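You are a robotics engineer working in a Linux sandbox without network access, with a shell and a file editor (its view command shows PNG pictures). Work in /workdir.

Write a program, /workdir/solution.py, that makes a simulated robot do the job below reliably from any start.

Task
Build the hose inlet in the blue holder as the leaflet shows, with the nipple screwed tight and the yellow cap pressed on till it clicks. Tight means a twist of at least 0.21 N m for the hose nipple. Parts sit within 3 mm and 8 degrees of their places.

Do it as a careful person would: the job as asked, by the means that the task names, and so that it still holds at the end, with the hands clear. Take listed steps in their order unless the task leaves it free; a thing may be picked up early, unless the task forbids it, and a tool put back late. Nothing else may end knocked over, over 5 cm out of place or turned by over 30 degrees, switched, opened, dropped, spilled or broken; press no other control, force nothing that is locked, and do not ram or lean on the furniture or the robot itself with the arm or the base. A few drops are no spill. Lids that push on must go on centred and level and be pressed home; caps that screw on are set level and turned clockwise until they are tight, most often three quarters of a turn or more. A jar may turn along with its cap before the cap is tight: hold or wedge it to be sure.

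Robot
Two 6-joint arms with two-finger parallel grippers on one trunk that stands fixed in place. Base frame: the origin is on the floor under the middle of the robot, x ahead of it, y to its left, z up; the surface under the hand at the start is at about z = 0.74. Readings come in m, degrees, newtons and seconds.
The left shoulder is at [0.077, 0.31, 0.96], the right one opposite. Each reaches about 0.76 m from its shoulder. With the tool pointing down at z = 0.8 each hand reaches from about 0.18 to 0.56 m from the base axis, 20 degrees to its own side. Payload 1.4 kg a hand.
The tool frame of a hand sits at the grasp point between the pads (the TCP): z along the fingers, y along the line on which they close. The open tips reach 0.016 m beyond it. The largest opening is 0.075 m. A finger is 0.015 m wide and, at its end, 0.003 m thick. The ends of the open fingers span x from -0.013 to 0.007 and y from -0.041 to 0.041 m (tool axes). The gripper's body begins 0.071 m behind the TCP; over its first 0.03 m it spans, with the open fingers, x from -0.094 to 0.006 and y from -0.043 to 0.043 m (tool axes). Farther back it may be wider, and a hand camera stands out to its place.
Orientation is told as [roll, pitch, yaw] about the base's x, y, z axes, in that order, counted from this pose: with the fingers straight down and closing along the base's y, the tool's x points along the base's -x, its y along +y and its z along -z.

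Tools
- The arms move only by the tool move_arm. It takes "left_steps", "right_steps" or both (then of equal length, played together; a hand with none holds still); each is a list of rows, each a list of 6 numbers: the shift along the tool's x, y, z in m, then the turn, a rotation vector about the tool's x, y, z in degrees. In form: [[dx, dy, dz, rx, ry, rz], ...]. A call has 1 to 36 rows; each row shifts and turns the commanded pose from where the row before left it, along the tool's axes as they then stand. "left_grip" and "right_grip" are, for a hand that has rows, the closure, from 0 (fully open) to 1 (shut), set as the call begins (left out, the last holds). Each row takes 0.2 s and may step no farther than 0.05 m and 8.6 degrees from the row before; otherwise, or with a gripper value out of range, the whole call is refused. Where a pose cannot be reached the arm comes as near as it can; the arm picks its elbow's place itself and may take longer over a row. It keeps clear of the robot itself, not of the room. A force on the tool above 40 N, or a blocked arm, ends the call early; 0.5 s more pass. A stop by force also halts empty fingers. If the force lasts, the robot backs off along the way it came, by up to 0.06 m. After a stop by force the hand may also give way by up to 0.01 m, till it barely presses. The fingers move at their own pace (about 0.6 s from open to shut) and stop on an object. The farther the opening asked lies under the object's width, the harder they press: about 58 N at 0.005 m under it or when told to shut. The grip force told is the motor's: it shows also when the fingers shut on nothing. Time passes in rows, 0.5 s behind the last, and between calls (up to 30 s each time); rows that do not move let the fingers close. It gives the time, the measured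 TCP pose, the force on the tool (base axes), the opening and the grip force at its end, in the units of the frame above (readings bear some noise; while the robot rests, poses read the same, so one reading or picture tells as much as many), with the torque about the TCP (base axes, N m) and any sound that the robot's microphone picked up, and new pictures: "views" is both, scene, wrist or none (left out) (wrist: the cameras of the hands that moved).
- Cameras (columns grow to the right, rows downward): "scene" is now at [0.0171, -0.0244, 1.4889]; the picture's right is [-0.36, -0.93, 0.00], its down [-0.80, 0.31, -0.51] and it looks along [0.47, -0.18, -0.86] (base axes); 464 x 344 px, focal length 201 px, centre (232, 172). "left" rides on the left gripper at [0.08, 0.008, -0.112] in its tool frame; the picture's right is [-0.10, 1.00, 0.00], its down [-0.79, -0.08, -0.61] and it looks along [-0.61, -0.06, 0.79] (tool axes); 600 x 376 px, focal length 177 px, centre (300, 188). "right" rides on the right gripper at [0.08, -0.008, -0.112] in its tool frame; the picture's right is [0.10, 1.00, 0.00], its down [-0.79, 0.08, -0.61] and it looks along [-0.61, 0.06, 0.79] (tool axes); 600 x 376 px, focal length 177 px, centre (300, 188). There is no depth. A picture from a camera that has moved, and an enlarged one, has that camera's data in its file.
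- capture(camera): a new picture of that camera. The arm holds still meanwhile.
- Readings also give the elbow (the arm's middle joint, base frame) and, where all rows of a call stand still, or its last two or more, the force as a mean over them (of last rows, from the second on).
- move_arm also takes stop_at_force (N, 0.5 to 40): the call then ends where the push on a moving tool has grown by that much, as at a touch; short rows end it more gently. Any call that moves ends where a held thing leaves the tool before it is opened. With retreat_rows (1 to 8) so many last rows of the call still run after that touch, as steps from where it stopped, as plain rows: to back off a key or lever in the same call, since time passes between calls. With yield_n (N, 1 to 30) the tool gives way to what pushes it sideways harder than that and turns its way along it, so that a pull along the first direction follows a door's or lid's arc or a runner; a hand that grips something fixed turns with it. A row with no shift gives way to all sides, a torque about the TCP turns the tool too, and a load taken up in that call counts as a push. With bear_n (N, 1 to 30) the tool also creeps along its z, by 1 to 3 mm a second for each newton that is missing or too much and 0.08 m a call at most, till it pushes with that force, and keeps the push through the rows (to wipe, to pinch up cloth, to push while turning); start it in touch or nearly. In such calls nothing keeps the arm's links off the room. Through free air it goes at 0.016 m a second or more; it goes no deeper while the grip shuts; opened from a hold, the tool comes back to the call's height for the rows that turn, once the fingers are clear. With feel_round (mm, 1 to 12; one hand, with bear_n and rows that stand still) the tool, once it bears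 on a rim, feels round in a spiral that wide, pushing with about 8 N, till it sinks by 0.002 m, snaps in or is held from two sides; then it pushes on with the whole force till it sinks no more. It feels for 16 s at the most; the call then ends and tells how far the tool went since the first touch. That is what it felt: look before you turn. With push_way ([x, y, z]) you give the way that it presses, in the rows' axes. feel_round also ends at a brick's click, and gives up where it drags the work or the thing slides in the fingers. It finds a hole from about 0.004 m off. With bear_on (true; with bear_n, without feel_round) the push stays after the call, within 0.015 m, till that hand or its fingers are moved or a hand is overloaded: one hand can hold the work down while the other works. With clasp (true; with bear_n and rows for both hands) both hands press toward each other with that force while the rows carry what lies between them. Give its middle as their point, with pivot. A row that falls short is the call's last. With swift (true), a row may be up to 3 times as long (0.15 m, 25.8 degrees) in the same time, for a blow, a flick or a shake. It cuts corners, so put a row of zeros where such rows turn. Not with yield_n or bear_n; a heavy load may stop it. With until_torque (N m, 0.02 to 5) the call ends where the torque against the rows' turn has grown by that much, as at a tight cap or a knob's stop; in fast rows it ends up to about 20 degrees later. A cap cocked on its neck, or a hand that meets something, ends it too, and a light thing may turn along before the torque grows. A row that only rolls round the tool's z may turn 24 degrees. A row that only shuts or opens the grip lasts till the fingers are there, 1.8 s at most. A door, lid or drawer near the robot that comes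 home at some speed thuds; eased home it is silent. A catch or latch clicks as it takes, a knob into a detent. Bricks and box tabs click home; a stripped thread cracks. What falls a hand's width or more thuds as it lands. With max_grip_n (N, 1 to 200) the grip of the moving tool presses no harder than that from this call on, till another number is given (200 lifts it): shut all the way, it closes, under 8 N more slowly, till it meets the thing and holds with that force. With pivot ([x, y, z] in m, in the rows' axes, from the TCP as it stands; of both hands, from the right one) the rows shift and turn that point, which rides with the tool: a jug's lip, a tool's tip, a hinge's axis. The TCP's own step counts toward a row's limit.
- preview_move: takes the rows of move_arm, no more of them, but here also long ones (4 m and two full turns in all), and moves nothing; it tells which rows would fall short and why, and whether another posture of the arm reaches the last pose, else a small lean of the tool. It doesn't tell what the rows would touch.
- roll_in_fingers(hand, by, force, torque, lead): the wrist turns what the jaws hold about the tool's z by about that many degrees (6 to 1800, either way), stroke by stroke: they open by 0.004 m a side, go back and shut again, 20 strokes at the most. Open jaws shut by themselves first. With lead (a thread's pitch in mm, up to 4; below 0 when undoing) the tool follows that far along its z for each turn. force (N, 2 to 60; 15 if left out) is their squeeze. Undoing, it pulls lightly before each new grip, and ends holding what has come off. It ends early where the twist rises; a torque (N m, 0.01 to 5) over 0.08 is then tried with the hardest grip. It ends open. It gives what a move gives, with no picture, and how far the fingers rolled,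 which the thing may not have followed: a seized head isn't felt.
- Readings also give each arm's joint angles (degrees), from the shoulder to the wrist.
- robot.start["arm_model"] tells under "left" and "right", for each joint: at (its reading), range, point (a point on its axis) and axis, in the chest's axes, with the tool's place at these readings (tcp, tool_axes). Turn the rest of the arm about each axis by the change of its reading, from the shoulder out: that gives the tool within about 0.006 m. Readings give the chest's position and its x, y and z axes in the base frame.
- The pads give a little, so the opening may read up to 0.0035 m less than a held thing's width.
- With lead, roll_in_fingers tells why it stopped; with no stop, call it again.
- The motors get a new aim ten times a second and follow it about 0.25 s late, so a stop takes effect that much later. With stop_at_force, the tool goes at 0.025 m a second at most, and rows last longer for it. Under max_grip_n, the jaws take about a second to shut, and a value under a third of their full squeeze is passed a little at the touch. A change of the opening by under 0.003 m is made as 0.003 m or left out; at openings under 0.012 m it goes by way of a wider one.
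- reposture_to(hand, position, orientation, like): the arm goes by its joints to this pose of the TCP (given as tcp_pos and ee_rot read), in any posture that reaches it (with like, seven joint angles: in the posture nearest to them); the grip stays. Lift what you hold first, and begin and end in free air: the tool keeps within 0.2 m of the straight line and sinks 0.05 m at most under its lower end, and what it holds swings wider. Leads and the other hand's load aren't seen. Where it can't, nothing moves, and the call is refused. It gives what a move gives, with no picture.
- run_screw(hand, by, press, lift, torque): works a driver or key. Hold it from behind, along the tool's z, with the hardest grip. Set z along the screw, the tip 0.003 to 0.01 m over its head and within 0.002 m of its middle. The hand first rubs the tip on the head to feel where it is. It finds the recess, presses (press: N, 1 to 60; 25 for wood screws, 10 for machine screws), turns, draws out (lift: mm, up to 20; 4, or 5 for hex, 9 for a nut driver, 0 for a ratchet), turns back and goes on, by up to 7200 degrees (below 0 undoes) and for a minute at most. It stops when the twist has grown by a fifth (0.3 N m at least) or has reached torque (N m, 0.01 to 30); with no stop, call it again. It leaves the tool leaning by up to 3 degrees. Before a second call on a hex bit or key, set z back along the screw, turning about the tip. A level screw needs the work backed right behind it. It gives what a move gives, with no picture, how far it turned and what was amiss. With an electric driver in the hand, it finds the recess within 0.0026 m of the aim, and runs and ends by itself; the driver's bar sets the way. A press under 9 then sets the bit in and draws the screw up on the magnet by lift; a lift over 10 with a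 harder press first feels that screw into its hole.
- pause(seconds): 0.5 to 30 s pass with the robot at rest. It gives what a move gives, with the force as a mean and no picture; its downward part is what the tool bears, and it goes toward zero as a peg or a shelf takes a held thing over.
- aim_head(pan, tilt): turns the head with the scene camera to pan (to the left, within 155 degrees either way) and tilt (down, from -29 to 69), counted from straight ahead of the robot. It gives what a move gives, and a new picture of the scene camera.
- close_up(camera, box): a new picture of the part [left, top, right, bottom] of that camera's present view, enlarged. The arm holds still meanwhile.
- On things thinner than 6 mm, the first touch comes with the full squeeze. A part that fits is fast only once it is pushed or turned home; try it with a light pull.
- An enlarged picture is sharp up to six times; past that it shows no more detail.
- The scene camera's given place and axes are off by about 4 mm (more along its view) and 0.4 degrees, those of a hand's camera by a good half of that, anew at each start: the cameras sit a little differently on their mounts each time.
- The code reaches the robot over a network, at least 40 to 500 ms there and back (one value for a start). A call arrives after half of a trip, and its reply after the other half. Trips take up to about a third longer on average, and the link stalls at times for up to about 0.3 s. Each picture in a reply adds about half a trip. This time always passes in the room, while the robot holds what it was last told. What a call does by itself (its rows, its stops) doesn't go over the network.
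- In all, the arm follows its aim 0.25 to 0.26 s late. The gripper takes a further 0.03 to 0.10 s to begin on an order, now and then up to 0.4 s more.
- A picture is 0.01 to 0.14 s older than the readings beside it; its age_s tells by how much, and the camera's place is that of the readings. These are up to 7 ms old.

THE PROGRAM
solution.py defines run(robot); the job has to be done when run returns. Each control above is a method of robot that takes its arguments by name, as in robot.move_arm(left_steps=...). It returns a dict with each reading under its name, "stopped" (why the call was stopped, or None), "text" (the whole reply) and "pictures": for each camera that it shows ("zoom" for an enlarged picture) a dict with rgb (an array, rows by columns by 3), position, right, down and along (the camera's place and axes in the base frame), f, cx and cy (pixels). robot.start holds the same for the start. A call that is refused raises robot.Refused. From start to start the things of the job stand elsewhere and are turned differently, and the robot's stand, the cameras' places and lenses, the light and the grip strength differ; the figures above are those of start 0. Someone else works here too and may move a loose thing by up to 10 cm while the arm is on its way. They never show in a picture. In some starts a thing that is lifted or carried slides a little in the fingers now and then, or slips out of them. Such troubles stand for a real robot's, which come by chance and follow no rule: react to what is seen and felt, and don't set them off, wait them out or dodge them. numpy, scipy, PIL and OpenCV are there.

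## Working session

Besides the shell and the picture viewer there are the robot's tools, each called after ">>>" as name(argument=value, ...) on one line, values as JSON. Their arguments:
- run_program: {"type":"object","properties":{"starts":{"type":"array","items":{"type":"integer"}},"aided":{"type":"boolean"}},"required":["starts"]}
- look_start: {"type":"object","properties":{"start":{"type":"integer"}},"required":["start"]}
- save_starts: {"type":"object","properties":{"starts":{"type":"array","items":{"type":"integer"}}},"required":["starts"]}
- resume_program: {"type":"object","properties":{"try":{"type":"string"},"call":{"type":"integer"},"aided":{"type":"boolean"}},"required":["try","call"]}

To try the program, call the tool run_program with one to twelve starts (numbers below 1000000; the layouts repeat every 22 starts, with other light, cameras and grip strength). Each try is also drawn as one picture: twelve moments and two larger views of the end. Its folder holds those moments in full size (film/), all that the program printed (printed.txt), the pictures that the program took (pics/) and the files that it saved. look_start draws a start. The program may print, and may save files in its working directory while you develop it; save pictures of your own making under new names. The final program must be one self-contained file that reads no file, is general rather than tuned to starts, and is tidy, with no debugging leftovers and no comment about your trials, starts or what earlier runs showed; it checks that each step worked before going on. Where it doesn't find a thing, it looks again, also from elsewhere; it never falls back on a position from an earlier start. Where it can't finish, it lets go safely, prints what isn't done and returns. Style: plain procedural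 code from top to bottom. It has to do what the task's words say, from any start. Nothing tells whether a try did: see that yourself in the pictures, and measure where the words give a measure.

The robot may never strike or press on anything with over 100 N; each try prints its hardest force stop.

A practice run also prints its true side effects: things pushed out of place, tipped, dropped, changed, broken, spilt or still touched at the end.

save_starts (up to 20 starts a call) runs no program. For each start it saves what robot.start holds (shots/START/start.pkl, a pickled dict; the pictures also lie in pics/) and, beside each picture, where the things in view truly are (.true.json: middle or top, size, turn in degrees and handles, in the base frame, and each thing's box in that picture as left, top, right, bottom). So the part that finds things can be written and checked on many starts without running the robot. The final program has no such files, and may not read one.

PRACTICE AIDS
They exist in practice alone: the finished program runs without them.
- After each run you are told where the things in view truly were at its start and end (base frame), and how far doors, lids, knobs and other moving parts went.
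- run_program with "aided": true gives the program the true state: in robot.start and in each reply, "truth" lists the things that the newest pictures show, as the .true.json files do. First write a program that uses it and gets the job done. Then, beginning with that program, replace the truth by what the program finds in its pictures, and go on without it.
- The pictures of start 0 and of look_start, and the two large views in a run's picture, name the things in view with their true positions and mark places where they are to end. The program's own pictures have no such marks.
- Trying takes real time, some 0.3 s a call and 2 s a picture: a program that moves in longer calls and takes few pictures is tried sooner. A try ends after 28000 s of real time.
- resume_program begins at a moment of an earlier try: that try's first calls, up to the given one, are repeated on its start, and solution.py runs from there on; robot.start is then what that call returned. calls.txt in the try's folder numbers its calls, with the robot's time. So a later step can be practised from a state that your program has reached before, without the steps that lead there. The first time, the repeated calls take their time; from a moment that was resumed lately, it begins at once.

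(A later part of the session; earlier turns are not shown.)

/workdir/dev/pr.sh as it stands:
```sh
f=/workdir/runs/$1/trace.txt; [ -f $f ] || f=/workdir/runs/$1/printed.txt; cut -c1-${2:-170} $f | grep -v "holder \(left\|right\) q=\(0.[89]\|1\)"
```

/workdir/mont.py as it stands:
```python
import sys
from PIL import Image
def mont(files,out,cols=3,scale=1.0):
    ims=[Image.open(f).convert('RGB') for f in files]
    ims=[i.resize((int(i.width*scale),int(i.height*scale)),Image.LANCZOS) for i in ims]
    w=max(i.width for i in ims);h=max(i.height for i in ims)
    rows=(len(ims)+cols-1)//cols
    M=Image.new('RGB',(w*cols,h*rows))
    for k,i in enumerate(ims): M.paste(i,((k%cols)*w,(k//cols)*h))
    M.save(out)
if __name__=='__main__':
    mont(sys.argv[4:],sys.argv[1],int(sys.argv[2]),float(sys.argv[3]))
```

```bash
cd /workdir && sh dev/pr.sh 039_start16 220 | grep -n -A22 "STATE 3" | head -60; ls runs/039_start16 | head -20; cat src/40_vision.py src/50_calibration.py
```

```text
66:STATE 3 call 155
67-  plan gasket cost 1.6 st 1/2 rank 0 slant 20 from [0.437 0.073 0.774] tilt 20 to [ 0.45  -0.152  0.821] tilt 20
68-  [64] c158 gasket right q=0.56 [ 2.2  6.1  0.5 -0.1 -0.2  0.5]
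69-  [65] c161 board scene q=0.92 
70-  [66] c162 gasket scene q=0.84 
71-  [67] c162 nipple scene q=0.85 
72-  [68] c163 cap scene q=0.98 
73-  [69] c165 sought gasket left q=0.85 
74-  [70] c166 sought gasket left q=0.87 
75-  plan gasket cost 2.0 st 1/2 rank 0 slant 20 from [0.435 0.075 0.771] tilt 20 to [ 0.45  -0.152  0.821] tilt 20
76-  [71] c171 gasket right q=0.44 [ 7.   4.6  0.2 -0.1 -0.1  0.2]
77-  [72] c174 board scene q=0.92 
78-  [73] c175 gasket scene q=0.84 
79-  [74] c175 nipple scene q=0.85 
80-  [75] c176 cap scene q=0.98 
81-  [76] c178 sought gasket left q=0.85 
82-  [77] c179 sought gasket left q=0.87 
83-  plan gasket cost 2.1 st 1/2 rank 0 slant 20 from [0.435 0.075 0.771] tilt 20 to [ 0.45  -0.152  0.821] tilt 20
84-  [78] c184 gasket right q=0.41 [ 8.1  5.3  0.2 -0.1 -0.2 -0.2]
85-  [79] c187 board scene q=0.92 
86-  [80] c188 gasket scene q=0.84 
87-  [81] c188 nipple scene q=0.84 
88-  [82] c189 cap scene q=0.98 
calls.txt
film
film.png
fit_001.jpg
fit_002.jpg
fit_003.jpg
fit_004.jpg
fit_005.jpg
fit_006.jpg
fit_007.jpg
fit_008.jpg
fit_009.jpg
fit_010.jpg
fit_011.jpg
fit_012.jpg
fit_013.jpg
fit_014.jpg
fit_015.jpg
fit_016.jpg
fit_017.jpg
# ---------------------------------------------------------------- fitting outlines to pictures

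# How far, in pixels, edges are looked for in the successive rounds of a fit.
WIDE, MEDIUM, NARROW = (24, 16, 10, 6, 4, 3), (12, 8, 5, 3, 3), (5, 4, 3, 3)


def pixels(view, points):
    """Pixel places of points given in the camera's frame."""
    return np.array([view['cx'], view['cy']]) + view['f'] * points[..., :2] / np.maximum(points[..., 2:], 1e-3)


def project(view, points):
    return pixels(view, carry(inv(view['eye']), points))


def on_plane(view, uv, height):
    flat = (np.asarray(uv, float) - [view['cx'], view['cy']]) / view['f']
    rays = np.concatenate([flat, np.ones_like(flat[..., :1])], -1) @ view['eye'][:3, :3].T
    origin = view['eye'][:3, 3]
    return origin + rays * (height - origin[2]) / np.minimum(rays[..., 2:], -1e-3)


def tone(colour, rgb):
    """How much the pixels look like that colour rather than like its surroundings."""
    r, g, b = np.moveaxis(np.log(rgb + np.float32(10)), -1, 0)
    if colour == 'yellow':
        return np.clip(r - b, -0.3, 0.7)
    if colour == 'blue':
        return 1.5 * np.clip(b - (r + g) / 2, 0.15, 0.8)
    if colour == 'red':
        return np.clip(np.minimum(r - g, r - 2 * g + b), 0.0, 0.7)
    if colour == 'grey':
        return -1.5 * np.clip(g - r, 0.0, 0.5)
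    if colour == 'white':
        return np.minimum(r, b)
    if colour == 'black':
        return -np.clip(g - r, 0.1, 0.5) - 0.5 * g
    if colour == 'dark':
        return -0.7 * np.maximum(r, np.maximum(g, b))
    return 0.23 * (r + g + b)


def hull(uv):
    corners = cv2.convexHull(uv.astype(np.float32), returnPoints=False).ravel()
    sides = np.roll(uv[corners], -1, 0) - uv[corners]
    lengths = np.maximum(norm(sides, axis=1), 1e-9)
    return corners, lengths, np.c_[sides[:, 1], -sides[:, 0]] / lengths[:, None]


def bounds(uv):
    """The half planes that enclose the points, as rows (normal, distance)."""
    corners, lengths, normals = hull(uv)
    return np.c_[normals, -(uv[corners] * normals).sum(1)][lengths > 0.05]


def beyond(planes, uv):
    return (uv @ planes[:, :2].T + planes[:, 2]).max(1) if len(planes) else np.full(len(uv), np.inf)


def faces_away(view, solids, pose):
    """A flat patch shows only from above."""
    heights = solids[0][:, 2]
    return np.ptp(heights) < 1e-4 and carry(inv(pose), view['eye'][:3, 3])[2] < heights[0] + 0.015


def outline(view, shape, pose, covers):
    """For each patch, points along its visible outline: (colour, points, pixels, normals)."""
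    size = np.array(view['rgb'].shape[1::-1])
    to_eye = inv(view['eye']) @ pose
    covers = [bounds(project(view, solid)) for solid in covers]
    for colour, solids, fronts in shape:
        if faces_away(view, solids, pose):
            continue
        flats = [pixels(view, carry(to_eye, solid)) for solid in solids]
        own = [bounds(uv) for uv in flats]
        hiding = covers + [bounds(pixels(view, carry(to_eye, solid))) for solid in fronts]
        for solid, uv, planes in zip(solids, flats, own):
            corners, lengths, normals = hull(uv)
            ends = np.cumsum(lengths)
            along = np.arange(1.0, min(ends[-1], 4000), np.clip(ends[-1] / 80, 2, 4))
            side = np.searchsorted(ends, along)
            back = ((ends[side] - along) / lengths[side])[:, None]
            points = solid[corners[side]] * back + solid[np.roll(corners, -1)[side]] * (1 - back)
            places, normals = pixels(view, carry(to_eye, points)), normals[side]
            keep = ((places > 3) & (places < size - 3)).all(1)
            for other in own:
                if other is not planes:
                    keep &= beyond(other, places + 1.5 * normals) > 1
            for other in hiding:
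                keep &= beyond(other, places) > 3
            if keep.any():
                yield colour, points[keep], places[keep], normals[keep]


def find_edges(image, colour, places, normals, reach):
    """Along each normal: where the colour ends, to a fraction of a pixel, and how clearly."""
    steps = np.arange(-reach - 4, reach + 5, dtype=float)
    profile = 0
    for aside in (-1.3, 0, 1.3):
        line = places + aside * normals[:, ::-1] * [-1, 1] - 0.5
        line = (line[:, None] + steps[:, None] * normals[:, None]).astype(np.float32)
        profile = profile + cv2.remap(image, line, None, cv2.INTER_LINEAR, borderMode=cv2.BORDER_REPLICATE) / 3
    level = np.log(profile + 10) if colour == 'any' else tone(colour, profile)
    drop = (level[:, 2:-6] + level[:, 3:-5] - level[:, 5:-3] - level[:, 6:-2]) / 2
    if colour == 'any':
        drop = np.minimum(abs(drop).max(2), 0.3)
    best = np.argmax(drop * (1 - 0.4 * (steps[4:-4] / reach) ** 2), 1)
    rows = np.arange(len(places))
    window = profile[rows[:, None], best[:, None] + np.arange(1, 8)]
    contrast = window[:, -2:].mean(1) - window[:, :2].mean(1)
    slope = np.maximum(np.einsum('ijk,ik->ij', np.diff(window, axis=1), contrast), 0) ** 2 + 1e-9
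    distance = steps[4:-4][best] + slope @ np.arange(-2.5, 3) / slope.sum(1)
    return distance, np.clip((drop[rows, best] - 0.08) / 0.15, 0, 1)


def doubt_about(pose, millimetres, degrees, frame=None):
    """The covariance of a pose that may be shifted along and turned about the axes of a frame."""
    frame = shift(*pose[:3, 3]) if frame is None else frame
    axes = frame[:3, :3]
    root = np.block([[axes, np.cross(axes.T, pose[:3, 3] - frame[:3, 3]).T], [np.zeros((3, 3)), axes]])
    root = root * spread(np.array(millimetres), np.array(degrees))
    return root @ root.T


def fit(view, shape, guess, doubt, covers=(), reaches=MEDIUM):
    """Fits the shape's pose to the picture's edges. doubt is the guess's covariance.

    Returns the pose, the share of the outline that lies on edges, and the information matrix.
    """
    image = view['rgb'].astype(np.float32)
    to_eye = inv(view['eye'])
    prior = inv(doubt)
    pose = guess
    for reach in reaches:
        found = [(points, places, normals, *find_edges(image, colour, places, normals, reach))
                 for colour, points, places, normals in outline(view, shape, pose, covers)]
        if sum(len(patch[0]) for patch in found) < 12:
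            return guess, 0.0, prior
        points, places, normals, distance, clear = map(np.concatenate, zip(*found))
        edge = (places * normals).sum(1) + distance
        for scale in (reach / 2, reach / 3, reach / 5):
            placed = carry(pose, points)
            seen = carry(to_eye, placed)
            miss = edge - (pixels(view, seen) * normals).sum(1)
            slope = np.c_[normals, -(normals * seen[:, :2]).sum(1) / seen[:, 2]]
            slope = slope * view['f'] / seen[:, 2:] @ to_eye[:3, :3]
            slope = np.c_[slope, np.cross(placed - pose[:3, 3], slope)]
            weight = clear / (1 + (miss / scale) ** 2) ** 2 / (2 * scale) ** 2
            information = slope.T @ (slope * weight[:, None])
            pull = slope.T @ (weight * miss) - prior @ offset(pose, guess)
            pose = nudged(pose, np.linalg.solve(information + prior, pull))
    return pose, float(np.mean(clear * (abs(miss) < 1.5))), information


def paint(size, flats):
    picture = np.zeros(size, np.uint8)
    for uv in flats:
        corners = cv2.convexHull(np.clip(uv - 0.5, -3000, 3000).astype(np.float32))
        cv2.fillConvexPoly(picture, np.round(corners * 8).astype(np.int32), 1, shift=3)
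    return picture


def colour_mask(view, colour, covers):
    """1 where the picture has the colour, 0 where it has not, and between them where it is covered."""
    low, high = {'yellow': (0.1, 0.45), 'blue': (0.45, 0.8), 'red': (0.2, 0.4), 'grey': (-0.55, -0.3),
                 'white': (0.6, 0.9), 'dark': (0.5, 0.8)}[colour]
    level = tone(colour, view['rgb'])
    if colour in ('white', 'dark'):
        level -= np.median(level[tone('grey', view['rgb']) <= np.percentile(tone('grey', view['rgb']), 20)])
    mask = np.clip((level - low) / (high - low), 0, 1)
    return np.where(paint(mask.shape, [project(view, solid) for solid in covers]), np.float32(0.4), mask)


def match(view, mask, solids, poses, radius, level=True):
    """Slides the silhouette of each pose over the mask by up to radius, keeping its height or its distance.

    Returns (score, pose) pairs, best first; 1 means all of that colour inside and none around.
    """
    corners = np.vstack(solids)
    depth = carry(inv(view['eye']) @ poses[0], corners.mean(0))[2]
    scale = min(1.0, 45 * depth / (view['f'] * norm(np.ptp(corners, axis=0))))
    mask = cv2.resize(mask, None, fx=scale, fy=scale, interpolation=cv2.INTER_AREA)
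    slide, half = int(min(radius * view['f'] / depth, 600) * scale) + 1, 50
    results = []
    for pose in poses:
        centre = carry(pose, corners.mean(0))
        anchor = project(view, centre) * scale
        inside = paint((2 * half, 2 * half), [project(view, carry(pose, solid)) * scale - anchor + half
                                              for solid in solids])
        around = cv2.dilate(inside, np.ones((7, 7), np.uint8)) - cv2.dilate(inside, np.ones((3, 3), np.uint8))
        kernel = (inside / max(inside.sum(), 1) - around / max(around.sum(), 1)).astype(np.float32)
        window = cv2.warpAffine(mask, np.c_[np.eye(2), half + slide - anchor], (2 * (half + slide),) * 2)
        _, score, _, place = cv2.minMaxLoc(cv2.matchTemplate(window, kernel, cv2.TM_CCORR))
        uv = (anchor + place - slide) / scale
        if level:
            move = on_plane(view, uv, centre[2]) - centre
        else:
            move = view['eye'][:3, :2] @ (uv - anchor / scale) * depth / view['f']
        results.append((score, shift(*move) @ pose))
    return sorted(results, key=lambda result: -result[0])


# ---------------------------------------------------------------- calibration
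# One Kalman filter holds the holder's place, the error of each camera's mount, a shift of each
# arm and, for each joint, a fixed error and a small one (play) that changes when the joint moves.

SLOT = {'holder': slice(0, 3), 'scene': slice(3, 9),
        'left mount': slice(9, 15), 'left shift': slice(15, 18),
        'left fixed': slice(18, 24), 'left play': slice(24, 30),
        'right mount': slice(30, 36), 'right shift': slice(36, 39),
        'right fixed': slice(39, 45), 'right play': slice(45, 51)}
STATES = 51
PLAY = np.array([0.13, 0.1, 0.12, 0.18, 0.18, 0.18])


def start_calibration(start):
    arm = np.r_[spread(2.5, 0.25), 0.003, 0.003, 0.003, 0.6, 0.6, 0.8, 3.0, 2.0, 2.0, PLAY]
    S['state'] = np.zeros(STATES)
    S['covariance'] = np.diag(np.r_[1.0, 1.0, 90.0, spread(5, 0.4), arm, arm] ** 2)
    S.update(read={}, aim={}, joints={}, gap={}, mount={}, bracket={})
    note(start)
    for hand in SIDE:
        S['mount'][hand] = S['bracket'][hand] = inv(S['read'][hand]) @ told_eye(start['pictures'][hand])
        S['aim'][hand] = S['read'][hand]
        # The joints' errors turn the hand far more than they shift it: the arm's shift makes up for them.
        q = joints_for(hand, hand_pose((0.35, 0.3 * SIDE[hand], 0.9), 0))
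        coupling = np.eye(STATES)
        coupling[SLOT[hand + ' shift'], SLOT[hand + ' fixed']] = (
            tool_pose(hand, q) - tool_pose(hand, q + np.eye(6)))[:, :3, 3].T
        S['covariance'] = coupling @ S['covariance'] @ coupling.T


def note(reply):
    """Keeps the readings of a reply."""
    S['reply'] = reply
    heard = ' '.join(line for line in reply['text'].split('\n') if line.startswith('heard'))
    S['clicked'] = 'cap' in S['built'] and (S['clicked'] or 'snap' in heard or 'click' in heard)
    for hand in SIDE:
        q = np.delete(reply[hand + '_joint angles'], 2)
        kept = np.ones(STATES)
        kept[SLOT[hand + ' play']] = np.exp(-np.maximum(abs(q - S['joints'].get(hand, q)) - 0.1, 0) / 8)
        S['state'] *= kept
        S['covariance'] *= np.outer(kept, kept)
        play = SLOT[hand + ' play']
        S['covariance'][play, play] += np.diag(PLAY ** 2 * (1 - kept[play] ** 2))
        roll, pitch, yaw = reply[hand + '_ee_rot']
        S['read'][hand] = shift(*reply[hand + '_tcp_pos']) @ turn(Z, yaw) @ turn(Y, pitch) @ turn(X, roll) @ DOWN
        S['joints'][hand] = q
        S['gap'][hand] = reply[hand + '_finger_gap']
    return reply


def told_eye(picture):
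    eye = shift(*picture['position'])
    eye[:3, :3] = Rotation.from_matrix(np.array([picture[k] for k in ('right', 'down', 'along')]).T).as_matrix()
    return eye


def joint_error(hand, state=None):
    state = S['state'] if state is None else state
    return state[SLOT[hand + ' fixed']] + state[SLOT[hand + ' play']]


def arm_shift(hand, state=None):
    return shift(*(S['state'] if state is None else state)[SLOT[hand + ' shift']])


def true_tool(hand, state=None):
    q = S['joints'][hand]
    moved = arm_shift(hand, state) @ tool_pose(hand, q + joint_error(hand, state))
    return moved @ inv(tool_pose(hand, q)) @ S['read'][hand]


def read_joints(hand, pose):
    """What the motors read when the tool truly has this pose."""
    return joints_for(hand, inv(arm_shift(hand)) @ pose) - joint_error(hand)


def true_mount(hand, state=None):
    return nudged(S['mount'][hand], (S['state'] if state is None else state)[SLOT[hand + ' mount']])


def true_eye(camera, state=None):
    if camera == 'scene':
        return nudged(S['head'], (S['state'] if state is None else state)[SLOT['scene']])
    return true_tool(camera, state) @ true_mount(camera, state)


def holder_pose(state=None):
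    x, y, yaw = (S['state'] if state is None else state)[SLOT['holder']]
    return shift(x, y, TABLE) @ turn(Z, yaw)


def learn(mismatch, information, floor):
    """Updates the filter so that mismatch(state), a measured pose against its model, vanishes."""
    noise = inv(information + 1e-3 * np.eye(6)) + np.diag(floor ** 2)
    before, covariance = S['state'], S['covariance']
    state = before
    for _ in range(2):
        miss = mismatch(state)
        slope = np.array([mismatch(state + 1e-5 * axis) - miss for axis in np.eye(STATES)]).T / 1e-5
        gain = covariance @ slope.T @ inv(slope @ covariance @ slope.T + noise)
        state = before - gain @ (miss + slope @ (before - state))
    keep = np.eye(STATES) - gain @ slope
    S['state'], S['covariance'] = state, keep @ covariance @ keep.T + gain @ noise @ gain.T


# ---------------------------------------------------------------- looking

def look(camera, point, width):
    """An enlarged picture that shows about width metres around the point."""
    lens = dict(S['lens'][camera], eye=true_eye(camera))
    size = np.array(lens['rgb'].shape[1::-1])
    depth = max(carry(inv(lens['eye']), point)[2], 0.03)
    box = size * np.clip(lens['f'] * width / depth / size[1], 1 / 6, 1)
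    corner = np.clip(project(lens, point) - box / 2, 0, size - box)
    reply = S['robot'].close_up(camera=camera, box=[int(round(v)) for v in np.r_[corner, corner + box]])
    view = dict(reply['pictures']['zoom'], camera=camera)
    if camera != 'scene':
        # The place that is told with a picture is steadier than the tool's reading.
        told, bracket = told_eye(view), S['bracket'][camera]
        S['bracket'][camera] = nudged(bracket, 0.35 * offset(inv(S['read'][camera]) @ told, bracket))
        S['read'][camera] = told @ inv(S['bracket'][camera])
    view['eye'] = true_eye(camera)
    return view


def hand_solids(hand, but=None):
    """What of the hand, and in it, may hide things from a camera."""
    solids = finger_solids(S['gap'][hand]) + [GRIPPER_BODY]
    if hand in S['held'] and S['held'][hand][0] != but:
        name, pose = S['held'][hand]
        solids += solids_at(name, pose)
    return [carry(true_tool(hand), solid) for solid in solids]


def everything():
    """The poses of all things that are known and not in a hand."""
    built = {name: holder_pose() @ pose for name, pose in S['built'].items()}
    return {'holder': holder_pose(), **built, **S['things']}


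def covers_for(view, name, pose, skip=()):
    """The solids that may hide a thing with this pose from the camera, or blur its outline."""
    covers = [] if view['camera'] == 'scene' else hand_solids(view['camera'], name)
    point, bottom = carry(pose, middle(name)), np.vstack(solids_at(name, pose))[:, 2].min()
    sight = (point - view['eye'][:3, 3]) * [1, 1, 0]
    for other, place in everything().items():
        alike = SHAPES[other][0][0] == SHAPES[name][0][0]
        for solid in solids_at(other, place) if other != name and other not in skip else []:
            in_front = (solid.mean(0) - point) @ sight < 0 and solid[:, 2].max() > bottom + 0.002
            if (alike or in_front) and carry(inv(view['eye']), solid)[:, 2].min() > 0.02:
                covers.append(solid)
    return covers


def sight_holder(camera, rough=False):
    """Corrects the calibration by a picture of the holder; tells whether it was seen."""
    guess = holder_pose()
    view = look(camera, carry(guess, [0, 0, 0.015]), 0.17 if rough else 0.125)
    covers = [] if camera == 'scene' else hand_solids(camera)
    covers += [solid for name, pose in S['built'].items() for solid in solids_at(name, guess @ pose)]
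    if rough:
        guess = match(view, colour_mask(view, 'blue', covers), [NEST], [guess], 0.05)[0][1]
    reaches = WIDE if rough else MEDIUM
    pose, quality, information = fit(view, SHAPES['holder'], guess, doubt_about(guess, 10, 5), covers, reaches)
    trace('holder', view, SHAPES['holder'], pose, covers, quality, offset(pose, holder_pose()))
    if quality < 0.6:
        return not rough and sight_holder(camera, rough=True)
    seen = inv(view['eye']) @ pose
    learn(lambda state: offset(true_eye(camera, state) @ seen, holder_pose(state)), information, spread(0.1, 0.06))
    return True


def sight_fingers(hand):
    """Finds where the hand's camera sits by the outline of the open fingers."""
    view = look(hand, carry(true_tool(hand), [0, 0, -0.008]), 0.1)
    view['eye'] = true_mount(hand)
    shape = [('black', finger_solids(S['gap'][hand]), [block((-95, 20), (-90, 90), (-120, -50))])]
    pose, quality, information = fit(view, shape, np.eye(4), doubt_about(np.eye(4), 3, 0.3), (), WIDE)
    trace('fingers', view, shape, pose, (), quality, offset(pose, np.eye(4)))
    if quality < 0.7:
        return False
    seen = inv(view['eye']) @ pose
    learn(lambda state: offset(true_mount(hand, state) @ seen, np.eye(4)), information, spread(0.15, 0.15))
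    return True
```

```bash
cd /workdir && python mont.py /tmp/m.png 2 1 runs/039_start16/fit_064.jpg runs/039_start16/fit_070.jpg runs/039_start16/fit_071.jpg runs/039_start16/fit_078.jpg; sh dev/pr.sh 039_start16 220 | head -66 | cut -c1-160
```

```text
  [1] c4 leaflet scene q=1.00 
  [2] c5 holder scene q=0.80 [ 2.3 -0.2 -4.   0.5  0.6  0.7]
  [3] c6 board scene q=0.91 
  [4] c7 gasket scene q=0.83 
  [5] c8 strainer scene q=0.94 
  [6] c8 nipple scene q=0.85 
  [7] c10 elbow scene q=0.89 
  [8] c10 cap scene q=0.98 
  [9] c13 fingers left q=0.97 [ 2.3 -2.  -2.8 -0.1  0.1  0. ]
  [13] c20 holder left q=0.30 [ 1.1  1.  -2.   2.5 -0.1 -0.3]
  [14] c21 holder left q=0.60 [ 0.7  0.3 -4.6  1.2  0.6 -0.4]
  [16] c27 fingers right q=0.99 [ 0.5 -0.2 -0.1 -0.1 -0.1 -0. ]
  [22] c38 board scene q=0.92 
  [23] c39 elbow scene q=0.87 
  [24] c39 cap scene q=0.98 
  [25] c40 strainer scene q=0.94 
  [26] c40 gasket scene q=0.83 
  [27] c40 nipple scene q=0.85 
  plan elbow cost 0.1 st 1/2 rank 0 slant 5 from [ 0.432 -0.262  0.786] tilt 5 to [ 0.45  -0.149  0.806] tilt 5
  [28] c43 elbow right q=1.00 [-1.  -1.5 -1.  -0.2 -0.3  0. ]
  [29] c46 elbow right q=0.96 [ 0.2  0.1  0.5 -0.2 -0.3 -0.2]
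  c49 at grip: off [-0.   0.   0.7 -0.1  0.1  0. ] lead [-0.8 -0.6 -2.8  0.2  0.1 -0.1] F [-0.2, -0.9, 0.6] M [0.0, 0.01, 0.0] gap 0.0378 grip 0.1
  c50 gripped: off [-0.6  0.1 -1.1 -0.1  0.1  0.1] lead [-0.2 -0.7 -1.   0.2  0.1 -0.2] F [-0.5, -0.9, 0.6] M [0.01, -0.01, 0.02] gap 0.025 grip 27.5
  [30] c54 held elbow right q=1.00 [ 0.7  0.5  0.2 -0.4 -0.2 -0.7]
  [31] c56 held elbow right q=0.94 [ 1.  -0.4  0.3  0.1  0.3 -1.5]
  [33] c58 held elbow right q=0.96 [-0.2 -0.3  0.2  0.1 -0.4  0.2]
  [35] c61 held elbow right q=0.84 [-0.   0.   0.1 -0.1  0.2  0. ]
  c61 line_up 0.0090: off [-0.8  0.7  1.1 -0.2  0.2  0.6] lead [ 1.4  0.1  1.4  0.3 -0.4 -0.3] F [1.2, -0.4, -0.8] M [-0.01, 0.05, 0.04] gap 0.025 grip 27.8
  [37] c64 held elbow right q=0.55 [-0.1 -0.   0.1 -0.   0.1  0. ]
  c64 line_up 0.0030: off [-0.6 -0.1  0.5 -0.1 -0.   0.3] lead [ 1.8  0.4  2.4  0.4 -0.3 -0.5] F [-3.8, -1.1, -0.6] M [0.03, 0.02, 0.0] gap 0.025 grip 27.5
  c67 depth 0.002: off [-0.1 -0.5 -1.8 -0.1 -0.3 -0.1] lead [ 1.4  0.3  2.   0.3  0.  -0.3] F [-0.1, -0.1, -1.0] M [0.0, 0.02, 0.04] gap 0.025 grip 27.5
  c69 depth 0.006: off [ 0.2 -0.3 -5.  -0.   0.2 -0.1] lead [ 0.9  0.6  1.8  0.4 -0.2 -0.3] F [0.7, 0.1, -1.2] M [0.02, 0.05, 0.0] gap 0.025 grip 27.8
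  c71 depth 0.010: off [-0.4  0.2 -8.9  0.1  0.2  0. ] lead [ 1.5  0.3  1.2  0.2 -0.4 -0.3] F [-3.3, 0.0, 0.0] M [0.09, -0.01, 0.04] gap 0.025 grip 27.3
  c74 depth 0.014: off [  0.3   0.1 -11.4   0.1   0.2  -0.1] lead [ 0.8  0.1 -2.8  0.2 -0.4 -0.2] F [0.4, -0.8, 1.2] M [-0.06, -0.02, -0.03] gap 0.025 grip 27.9
  [39] c82 inlet right q=0.71 [ 1.1  0.2  0.   0.  -0.  -1. ]
c82 NOTE elbow seated leans False
Done: elbow into the holder
STATE 4 call 82
  plan strainer cost 4.6 st 1/5 rank 0 slant 40 from [0.599 0.023 0.766] tilt 40 to [ 0.447 -0.148  0.82 ] tilt 40
  [40] c87 strainer left q=0.88 [-1.   1.7 -1.9  0.  -0.  -2.2]
  [41] c90 strainer left q=0.84 [-0.9 -1.8 -0.5  0.2 -0.1  0.7]
  c94 at grip: off [-0.3  0.2  0.2 -0.2 -0.1 -0. ] lead [-0.5 -1.2 -3.1 -0.2  0.1 -0.1] F [-1.6, 0.1, 0.3] M [-0.02, 0.01, -0.01] gap 0.0312 grip 0.2
  c95 gripped: off [-0.2 -0.3 -1.4 -0.3 -0.1 -0.2] lead [-0.7 -0.7 -1.5  0.   0.1  0. ] F [0.4, 0.8, 1.0] M [-0.01, 0.01, -0.01] gap 0.0168 grip 12.6
  [42] c99 held strainer left q=0.56 [-0.4  0.8 -0.  -0.1 -0.   1.1]
  [43] c101 held strainer left q=0.87 [ 1.2 -0.1 -0.1 -0.6  1.9 -0.4]
  [45] c103 held strainer left q=0.86 [-0.2  0.4  0.1 -0.7  0.1 -0.4]
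  [46] c104 inlet left q=0.95 [ 0.5  0.6  0.  -0.   0.   0. ]
  [48] c107 held strainer left q=0.83 [-0.1  0.   0.1  0.4  0.   0.4]
  [49] c108 inlet left q=0.92 [ 0.4  0.5  0.  -0.  -0.   0. ]
  c108 line_up 0.0090: off [-0.8  0.2 -1.5  0.7  0.5  0.1] lead [ 0.2  0.7 -2.5  0.1  0.  -0.1] F [1.8, -1.9, 0.9] M [0.05, 0.08, 0.02] gap 0.0168 grip 11.3
  [51] c115 held strainer left q=0.74 [-0.   0.   0.1  0.1  0.   0.1]
  [52] c116 inlet left q=0.87 [ 0.4  0.3  0.   0.  -0.   0.1]
  c116 line_up -0.0054: off [ 0.8  0.6  0.5  0.1 -0.   0.1] lead [ 0.4  1.  -3.6  0.2  0.  -0.2] F [-0.5, 0.5, 0.0] M [0.0, 0.0, 0.01] gap 0.0168 grip 11.1
  [54] c123 held strainer left q=0.73 [-0.   0.   0.1  0.   0.   0.1]
  [55] c124 inlet left q=0.88 [0.4 0.3 0.  0.  0.  0.2]
  c124 line_up -0.0054: off [ 0.4  0.4 -0.1  0.   0.2 -0. ] lead [ 0.1  0.2 -3.   0.   0.1 -0. ] F [-0.3, 0.1, 0.5] M [0.0, 0.03, -0.02] gap 0.0168 grip 11.1
  [57] c135 inlet right q=0.82 [ 0.8 -0.   1.2  0.1 -0.2 -0.7]
  [58] c136 socket strainer ring 1.00 outside 0.000
c136 NOTE strainer seated leans True
c136 NOTE inlet_grip right tilt 10.0 sweep 0
  [60] c140 inlet right q=0.94 [ 0.5  0.6  0.  -0.  -0.   0.1]
  [62] c154 inlet right q=0.74 [ 0.9  0.4 -0.   0.   0.   0.4]
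  [63] c155 socket strainer ring 1.00 outside 0.000
c155 NOTE strainer seated leans False
Done: strainer into the elbow
STATE 3 call 155
```

View /tmp/m.png

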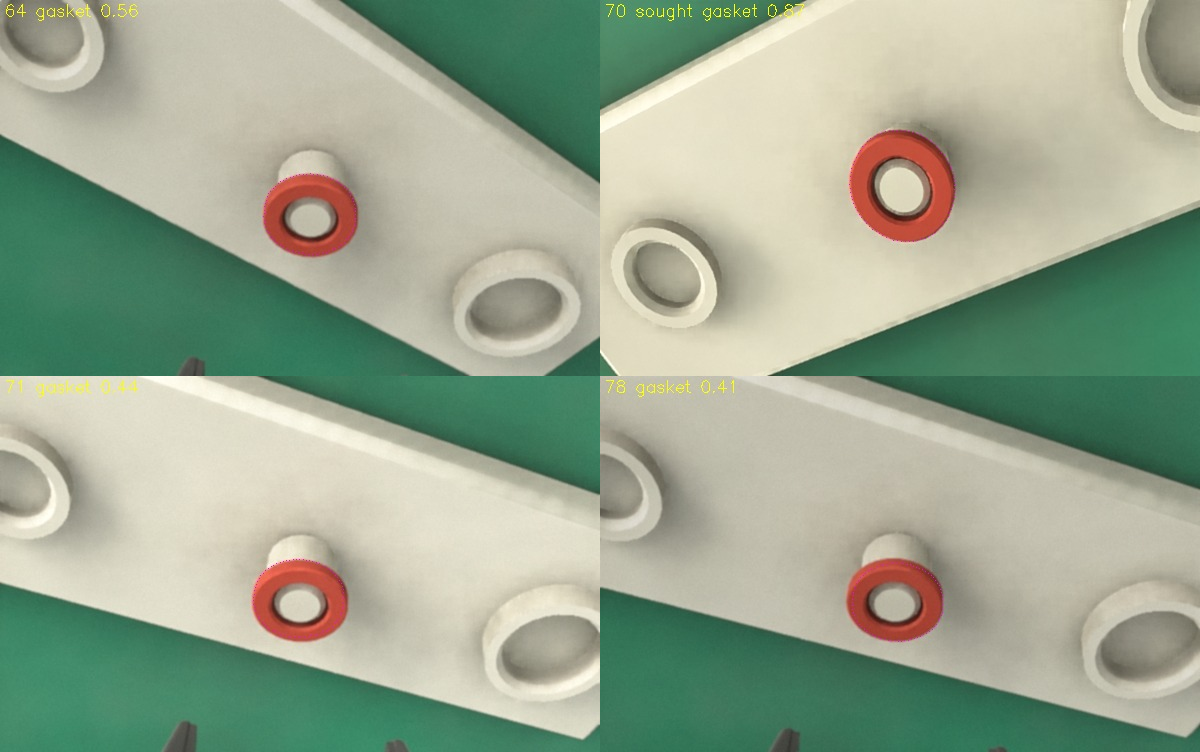

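```bash
cd /workdir && cat src/55_finding.py src/60_motion.py; cat dev/tools.py | head -80; grep -i -A12 "truly\|true" runs/039_start16/printed.txt | head -30
```

```text
# ---------------------------------------------------------------- finding things

def on_bench(points):
    return (abs(points[..., 0] - 0.52) < 0.36) & (abs(points[..., 1] + 0.03) < 0.6)


def supports(view, name, uv):
    """The places on which a thing seen at this pixel may rest, the highest first."""
    tops = [('holder', 0.008, 0.055, 0.038), ('board', 0.01, 0.083, 0.028), ('holder', 0.02, 0.012, 0.012),
            ('holder', 0.032, 0.02, 0.02)]
    if name == 'gasket':
        tops.append(('board', 0.02, 0.005, 0.005))
    if 'elbow' in S['built']:
        tops.append(('holder', 0.1 if 'nipple' in S['built'] else 0.059, 0.012, 0.012))
    known = everything()
    places, bench = [], True
    for other, height, length, width in tops:
        if other in known and name != 'board':
            x, y, _ = on_plane(view, uv, TABLE + height + min(middle(name)[2], 0.013))
            inset = ([length, width] - abs(carry(inv(known[other]), [x, y, TABLE])[:2])).min()
            bench &= inset < 0.012
            places = [(x, y, TABLE + height)] + places if inset > -0.002 else places
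    x, y, _ = on_plane(view, uv, TABLE + min(middle(name)[2], 0.013))
    return places[:1 if view['camera'] == 'scene' else 3] + [(x, y, TABLE)] * int(bench)


def stands_level(name, pose):
    return abs(pose[2, :3] if name == 'elbow' else pose[2, 2:3]).max() > 0.999


def doubt_of(name, pose, height=3.0):
    """How far a resting thing may be from its guess; one that is not level may lean on something."""
    lean, more = (0.7, 0) if stands_level(name, pose) else (7, 1)
    return doubt_about(pose, (10, 10, height + more), (lean, lean, 12), shift(*carry(pose, middle(name))))


def find(view, name, leans):
    """Searches the whole picture for a thing at rest in one of these ways. Returns (quality, pose)."""
    size = np.array(view['rgb'].shape[1::-1])
    known = [solid for other, pose in everything().items() if other != name for solid in solids_at(other, pose)
             if other == 'leaflet' or SHAPES[other][0][0] == SHAPES[name][0][0]]
    best = 0.0, None
    for colour, solids, _ in SHAPES[name][:2]:
        covers = known + ([] if view['camera'] == 'scene' else hand_solids(view['camera']))
        if colour == 'grey':
            covers = covers + [solid for other, pose in everything().items() if other != name
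                               for solid in solids_at(other, pose)]
        covers = [solid for solid in covers if carry(inv(view['eye']), solid)[:, 2].min() > 0.02]
        mask = colour_mask(view, colour, covers)
        _, _, boxes, centres = cv2.connectedComponentsWithStats((mask > 0.5).astype(np.uint8))
        span = np.ptp(np.vstack(solids), axis=0)
        guesses = []
        for (_, _, width, height, area), uv in zip(boxes[1:], centres[1:]):
            point = on_plane(view, uv, TABLE + 0.01)
            pixel = carry(inv(view['eye']), point)[2] / view['f']
            if not on_bench(point) or not 0.12 < area * pixel ** 2 / (span[1] * span.max()) < 6:
                continue
            for place in supports(view, name, uv):
                poses = [pose for lean in leans for pose in resting(name, lean, place, yaws_of(name, lean))
                         if not faces_away(view, solids, pose)]
                if poses:
                    guesses += match(view, mask, solids, poses, 0.008 + 0.3 * max(width, height) * pixel)[:8]
        for score, guess in sorted(guesses, key=lambda result: -result[0])[:10]:
            uv = project(view, np.vstack(solids_at(name, guess)))
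            if score > 0.35 and uv.min() > 0 and (uv < size).all():
                hiding = covers_for(view, name, guess)
                reaches = NARROW if np.ptp(uv, axis=0).max() < 80 else MEDIUM
                pose, quality, _ = fit(view, SHAPES[name], guess, doubt_of(name, guess), hiding, reaches)
                best = max(best, (0.6 * quality + 0.4 * score, pose), key=lambda result: result[0])
    return best


def find_fixtures():
    """Turns the head to the bench and finds the leaflet and the holder."""
    for pan, tilt in ((-3, 58), (-20, 50), (15, 50)):
        picture = note(S['robot'].aim_head(pan=pan, tilt=tilt))['pictures']['scene']
        S['lens']['scene'], S['head'] = picture, told_eye(picture)
        view = look('scene', np.array([0.65, -0.05, 0.8]), 0.9)
        mask = colour_mask(view, 'white', [])
        place = 0.68, -0.05, TABLE
        for radius in (0.3, 0.06):
            poses = shift(*place) @ turn(Z, np.arange(-125, -54, 5))
            score, pose = match(view, mask, SHAPES['leaflet'][0][1], poses, radius)[0]
            place = pose[:3, 3]
        doubt = doubt_about(pose, (20, 20, 1), (0.5, 0.5, 5))
        S['things']['leaflet'], quality, _ = fit(view, SHAPES['leaflet'], pose, doubt)
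        trace('leaflet', view, SHAPES['leaflet'], S['things']['leaflet'], (), quality)
        mask = colour_mask(view, 'blue', solids_at('leaflet', S['things']['leaflet']))
        pose = match(view, mask, [NEST], [shift(0.5, -0.05, TABLE) @ turn(Z, -90)], 0.4)[0][1]
        S['state'][SLOT['holder']] = pose[0, 3], pose[1, 3], -90
        if score > 0.3 and sight_holder('scene', rough=True):
            return
    raise Trouble('the holder and the leaflet were not found')


def survey(names, width=0.2):
    """Looks for the things with the head's camera, first where they were last seen, then all over the bench.

    Returns the best guess at each of them as (quality, pose).
    """
    before = {name: S['things'].pop(name) for name in names if name in S['things']}
    last = [carry(pose, middle(name)) for name, pose in before.items()]
    grid = [np.array([x, y, TABLE]) for x in (0.56, 0.38, 0.74, 0.22) for y in (-0.05, 0.19, -0.29, 0.43, -0.53)]
    grid.sort(key=lambda point: norm((point[:2] - [0.47, -0.05]) * [2, 1]))
    best = {name: (0.0, None) for name in names}
    seen = []
    for point in last + grid:
        wanted = [name for name in names if name not in S['things']]
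        if not wanted:
            break
        if any(norm(point - other) < 0.07 for other in seen):
            continue
        seen.append(point)
        view = look('scene', point, width)
        for name in wanted:
            best[name] = max(best[name], find(view, name, LEANS[name]), key=lambda result: result[0])
            if best[name][0] > 0.72:
                S['things'][name] = best[name][1]
                trace(name, view, SHAPES[name], best[name][1], (), best[name][0])
    for name, (quality, pose) in best.items():
        if name not in S['things'] and (name in before or quality > 0.55):
            S['things'][name] = pose if quality > 0.55 else before[name]
    return best


def survey_all():
    survey(['board'], 0.55)
    return survey([name for name in ORDER if name not in S['built']])


# ---------------------------------------------------------------- moving

def rows_through(aim, poses):
    """The rows of move_arm that lead through the poses, rounded as the robot takes them, and where they end."""
    rows = []
    for pose in poses:
        step = offset(inv(aim) @ pose, np.eye(4))
        move, rotation = step[:3].round(4), np.degrees(step[3:]).round(2)
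        rows.append([*move.tolist(), *rotation.tolist()])
        aim = aim @ nudged(np.eye(4), np.r_[move, np.radians(rotation)])
    return rows, aim


def straight(start, end, pace=0.012):
    change = offset(end, start)
    count = int(max(norm(change[:3]) / pace, np.degrees(norm(change[3:])) / 6)) + 1
    return [nudged(start, change * (k + 1) / count) for k in range(count)]


def by_joints(hand, start, end, pace=0.025):
    """Tool poses on the way from one set of joint angles to another."""
    count = 1
    while True:
        poses = tool_pose(hand, np.linspace(start, end, count + 1))
        steps = inv(poses[:-1]) @ poses[1:]
        cosines = (np.trace(steps[:, :3, :3], axis1=1, axis2=2) - 1) / 2
        if norm(steps[:, :3, 3], axis=1).max() < pace and cosines.min() > np.cos(np.radians(7)):
            return list(poses[1:])
        count += 1 + count // 8


def halted(reply):
    return bool(reply['stopped']) or 'out of reach' in reply['text']


def play(hand, poses, **options):
    """Commands the poses (as the motors count them) in turn, and notices if a held part is lost."""
    while poses:
        rows, aim = rows_through(S['aim'][hand], tool_pose(hand, joints_for(hand, np.array(poses[:36]))))
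        try:
            reply = S['robot'].move_arm(**{hand + '_steps': rows}, **options)
        except S['robot'].Refused as refusal:
            raise Trouble(str(refusal))
        S['aim'][hand], poses = aim, poses[36:]
        if halted(note(reply)):
            S['aim'][hand] = S['read'][hand]
            break
    if hand in S['held'] and not holding(hand):
        name, pose = S['held'].pop(hand)
        S['last'][name] = carry(true_tool(hand) @ pose, middle(name))
        raise Slip('the ' + name + ' slipped from the fingers')
    return reply


def holding(hand):
    return -0.006 < S['gap'][hand] - S['width'] < 0.003


def as_read(hand, pose):
    return tool_pose(hand, read_joints(hand, pose))


def travel(hand, goal):
    """Takes the hand through the air to the goal, by a detour where things are in the way."""
    for _ in range(3):
        start = true_tool(hand)
        best = -np.inf, None
        for up, back in ((0, 0), (0.03, 0), (0.06, 0.02), (0.03, 0.07), (0.1, 0.06), (0.06, 0.14), (0.15, 0.15)):
            stops = [shift(*(up * Z + back * carry(turn(Z, heading(pose[:3, 3] - shoulder(hand))), -X))) @ pose
                     for pose in (start, goal)]
            stops = np.array([start] + stops * bool(up) + [goal])
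            joints = np.clip(read_joints(hand, stops), LOWEST + 1, HIGHEST - 1)
            path = np.array([pose for a, b in zip(joints, joints[1:]) for pose in by_joints(hand, a, b)])
            truly = arm_shift(hand) @ tool_pose(hand, joints_for(hand, path) + joint_error(hand))
            room = np.minimum(*clearance(hand, np.r_[[start], truly], S['gap'][hand], load=S['held'].get(hand)))
            spare = room.min() - min(0.018, room[0] - 0.002, room[-1] - 0.002)
            best = max(best, (spare, list(path)), key=lambda result: result[0])
            if spare >= 0:
                break
        if best[0] < -0.014:
            raise Trouble('there is no free way for the ' + hand + ' hand')
        reply = play(hand, straight(S['aim'][hand], best[1][0], 0.03) + best[1][1:])
        if not reply['stopped'] and norm(offset(goal, true_tool(hand))[:3]) < 0.02:
            return
    raise Trouble('the ' + hand + ' hand does not get where it should')


def is_at(hand, goal, across, along):
    """Whether the tool is at the goal, within these tolerances sideways and in height."""
    miss = offset(goal, true_tool(hand))
    return norm(miss[:2]) < across and abs(miss[2]) < along and norm(miss[3:]) < max(0.02, 20 * across)


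def settle(hand, goal, across, along, tries=20):
    """Works the tool onto the goal against the joints' friction; tells whether it got there."""
    first_lead = offset(S['aim'][hand], S['read'][hand])[:3]
    for _ in range(tries):
        if is_at(hand, goal, across, along):
            return True
        miss = offset(goal, true_tool(hand))
        if is_at(hand, goal, 0.001, 0.002) or norm(miss[3:]) < 0.02 and is_at(hand, goal, 0.002, 0.003):
            # The last bit is made with the wrist, whose joints stick least.
            aside = miss[:3] * [0.5, 0.5, 0]
            change = np.r_[aside + Z * 0.5 * miss[2] * (abs(miss[2]) > 0.7 * along), np.cross(aside, Z) / 0.2]
        else:
            change = miss * max(0.6, 1 - 0.0015 / norm(miss[:3]))
        reply = play(hand, straight(S['aim'][hand], nudged(S['aim'][hand], change), 0.005))
        if halted(reply) or norm(offset(S['aim'][hand], S['read'][hand])[:3] - first_lead) > 0.012:
            break
    return is_at(hand, goal, across, along)


def rise(hand, height):
    """Lifts the tool straight up, as far as it reaches."""
    while leeway(hand, shift(z=height) @ true_tool(hand)) < 1 and height > 0.015:
        height -= 0.005
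    start = true_tool(hand)
    settle(hand, shift(z=min(height, 0.008)) @ start, 0.003, 0.003, 2)
    settle(hand, shift(z=height) @ start, 0.004, 0.004, 1)


def set_gap(hand, gap, force=200):
    closure = float(np.clip(1 - gap / 0.075, 0, 1))
    return play(hand, [S['aim'][hand]], **{hand + '_grip': closure}, max_grip_n=force)


def parking(hand):
    return hand_pose((0.2, 0.55 * SIDE[hand], 0.97), 45 * SIDE[hand])


def park(but=None):
    for hand in SIDE:
        if hand != but and norm(offset(parking(hand), true_tool(hand))[:3]) > 0.05:
            travel(hand, parking(hand))


def viewpoint(hand, point, yaw, tilt, back, out=0.0):
    """A free tool pose that looks at the point, as near to the wanted one as the arm can reach."""
    azimuth = heading(point - shoulder(hand))
    poses = np.array([hand_pose(point, azimuth + yaw * (1 - more / 60), tilt + more) @ shift(out, 0, -back - farther)
                      for farther in (0, 0.03, 0.07) for more in range(0, 45, 5)])
    usable = (leeway(hand, poses) > 4) & (np.minimum(*clearance(hand, poses, S['gap'][hand])) > 0.015)
    return poses[usable][0] if usable.any() else None


def overlook(point, elevation, distance, bearing=0):
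    """Brings a hand's camera to look at the point from about that elevation and bearing.

    Returns the hand, or None if neither can do so.
    """
    hands = sorted(SIDE, key=lambda hand: norm(point - shoulder(hand)) + 0.2 * norm(point - true_tool(hand)[:3, 3]))
    for lower, farther in ((0, 0), (0, 0.04), (8, 0.02), (16, 0.04), (24, 0.08)):
        for hand in hands:
            azimuth = heading(point - shoulder(hand))
            mount = true_mount(hand)
            poses = np.array([turn(Z, azimuth) @ turn(Y, -pitch) @ turn(X, lean) @ DOWN @ turn(Z, roll)
                              for pitch in range(-10, 51, 10) for lean in (-25, 0, 25) for roll in range(-90, 91, 30)])
            sight = carry(turn(Z, azimuth + bearing) @ turn(Y, elevation - lower), -X) * (distance + farther)
            poses[:, :3, 3] = point + sight - poses[:, :3, :3] @ mount[:3, 3]
            seen = carry(inv(poses @ mount), [point])[:, 0]
            slant = seen[:, :2] / np.maximum(seen[:, 2:], 1e-3)
            poses = poses[(abs(slant[:, 0]) < 0.9) & (abs(slant[:, 1] + 0.3) < 0.42) & (leeway(hand, poses) > 5)]
            if len(poses):
                room, height = clearance(hand, poses, S['gap'][hand])
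                poses = poses[(room > 0.02) & (height > 0.06)]
            if len(poses):
                park(but=hand)
                travel(hand, poses[norm(joints_for(hand, poses) - S['joints'][hand], axis=1).argmin()])
                return hand
    return None


def calibrate(hand):
    """Looks at the holder from several postures, which tells the errors of the arm's joints."""
    sightings, fingers = 0, False
    for yaw, tilt, back, out in ((0, 15, 0.1, 0.06), (75, 20, 0.08, 0.04), (30, 35, 0.07, 0),
                                 (-75, 20, 0.08, 0.04), (-20, 0, 0.08, 0.09)):
        goal = viewpoint(hand, carry(holder_pose(), [0, 0, 0.02]), yaw, tilt, back, out)
        if goal is not None:
            travel(hand, goal)
            fingers = fingers or sight_fingers(hand)
            sightings += sight_holder(hand, rough=sightings < 2)
    park()
    if sightings < 3 or not fingers:
        raise Trouble('the ' + hand + ' arm could not be calibrated')




# ---- development only
import pickle, sys, time
np.set_printoptions(precision=3, suppress=True, linewidth=200)
MMDEG = np.array([1e3, 1e3, 1e3, 57.3, 57.3, 57.3])
DEV = dict(log=[], n=0, save=True, cap=1100, fitcap=330)
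_print = print
def print(*a):
    caller = sys._getframe(1).f_code.co_name
    if 'robot' in S:
        with open('trace.txt', 'a') as f: _print(*a, file=f)
    if 'robot' not in S or not (caller.startswith('trace') or caller in ('g', 'save_state')): _print(*a)
def trace(what, view, shape, pose, covers, quality, change=None):
    DEV['n'] += 1
    print(f"  [{DEV['n']}] c{len(DEV['log'])} {what} {view['camera']} q={quality:.2f}", '' if change is None else (change*MMDEG).round(1))
    if not DEV['save']: return
    img = view['rgb'].copy()
    for _, _, places, _ in outline(view, shape, pose, covers):
        for u, v in places: img[int(v), int(u)] = (255, 0, 255)
    cv2.putText(img, f"{DEV['n']} {what} {quality:.2f}", (4, 16), 0, 0.55, (255, 255, 0), 1)
    cv2.imwrite(f"fit_{DEV['n']:03d}.jpg", img[..., ::-1], [cv2.IMWRITE_JPEG_QUALITY, 92])
    DEV.setdefault('fits', []).append(dict(n=DEV['n'], what=what, view=dict(view), pose=pose, covers=list(covers), q=quality, call=len(DEV['log']),
        tool=None if view['camera']=='scene' else true_tool(view['camera']), holder=holder_pose()))
class Log:
    def __init__(s, robot):
        s.r = robot; s.start = robot.start; s.Refused = robot.Refused
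    def __getattr__(s, n):
        f = getattr(s.r, n)
        def g(**k):
            if len(DEV['log']) > DEV['cap'] or DEV['n'] > DEV['fitcap']: raise RuntimeError('dev cap')
            r = f(**k)
            DEV['log'].append((n, k, {a: b for a, b in r.items() if a != 'pictures'}))
            odd = [l for l in r['text'].split('\n') if not l.startswith(('t:', 'left_', 'right_', 'chest', 'head pan', 'stops so far')) and 'times; it has' not in l and 'joints allow' not in l]
            if odd or r['stopped']: print(f"  c{len(DEV['log'])} {n} !!", (r['stopped'] or '')[:90], [o[:120] for o in odd if not o.startswith('stopped')])
            return r
        return g
def dev_run(robot, main):
    t = time.process_time()
    try: main(Log(robot))
    finally:
        print('cpu', round(time.process_time() - t, 1))
        pickle.dump(dict(log=DEV['log'], fits=DEV.get('fits'), extra=DEV.get('extra'), S={k: v for k, v in S.items() if k != 'robot'}), open('log.pkl', 'wb'))
def trace_plan(name, total, n, station, grip, rank, a, b):
    print(f"  plan {name} cost {total:.1f} st {station}/{n} rank {rank} slant {np.degrees(np.arctan2(-grip[2,0],-grip[2,2])):.0f} from {a[:3,3].round(3)} tilt {angle_between(a[:3,2],-Z):.0f} to {b[:3,3].round(3)} tilt {angle_between(b[:3,2],-Z):.0f}")
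def trace_note(*a):
    print(f"c{len(DEV['log'])} NOTE", *[x.round(4) if isinstance(x,np.ndarray) else round(x,4) if isinstance(x,float) else x for x in a])
def trace_state(what, hand, goal):
    r = DEV['log'][-1][2] if 'left_wrist_force' in DEV['log'][-1][2] else [l[2] for l in DEV['log'] if 'left_wrist_force' in l[2]][-1]
    print(f"  c{len(DEV['log'])} {what}: off {(offset(true_tool(hand), goal)*MMDEG).round(1)} lead {(offset(S['aim'][hand], S['read'][hand])*MMDEG).round(1)} F {r[hand+'_wrist_force']} M {r[hand+'_moment']} gap {S['gap'][hand]} grip {r[hand+'_gripper_force']}")
def save_state(tag):
    pickle.dump({k: v for k, v in S.items() if k != 'robot'}, open(f'state_{tag}.pkl', 'wb')); print('STATE', tag, 'call', len(DEV['log']))
def resume(robot, path):
    S.clear(); S.update(pickle.load(open('/workdir/runs/' + path, 'rb'))); S['robot'] = robot; S.setdefault('clicked', False); S.setdefault('bracket', dict(S['mount']))
def trace_socket(name, view, shows, ring, outside):
    DEV['n'] += 1
    print(f"  [{DEV['n']}] c{len(DEV['log'])} socket {name} ring {shows[ring].mean():.2f} outside {shows[outside].mean():.3f}")
    img = view['rgb'].copy(); k = np.ones((3, 3), np.uint8)
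    for m, c in ((ring, (255, 0, 255)), (outside, (0, 255, 255)), (shows, (255, 255, 255))):
        m = m.astype(np.uint8); img[(m - cv2.erode(m, k)) > 0] = c
    cv2.putText(img, f"{DEV['n']} {name} {shows[ring].mean():.2f} {shows[outside].mean():.3f}", (4, 16), 0, 0.55, (255, 255, 0), 1)
    cv2.imwrite(f"fit_{DEV['n']:03d}.jpg", img[..., ::-1], [cv2.IMWRITE_JPEG_QUALITY, 92])
    DEV.setdefault('extra', []).append((name, dict(view), built('elbow') @ shift(z=SOCKET_HEIGHT), DEV['n']))
def trace_twist(hand, goal):
    o = offset(true_tool(hand), goal) * MMDEG
    print(f"    tw M {S['reply'][hand+'_moment'][2]:.2f} off {o[:3].round(1)} lag {o[5]:.1f} gap {S['gap'][hand]}")
def trace_press(hand, force, astray):
    print(f"    pr {force} F {S['reply'][hand+'_wrist_force']} astray {(astray*MMDEG).round(1)}")
def trace_save(steps):
    save_state(str(len(steps)))
```

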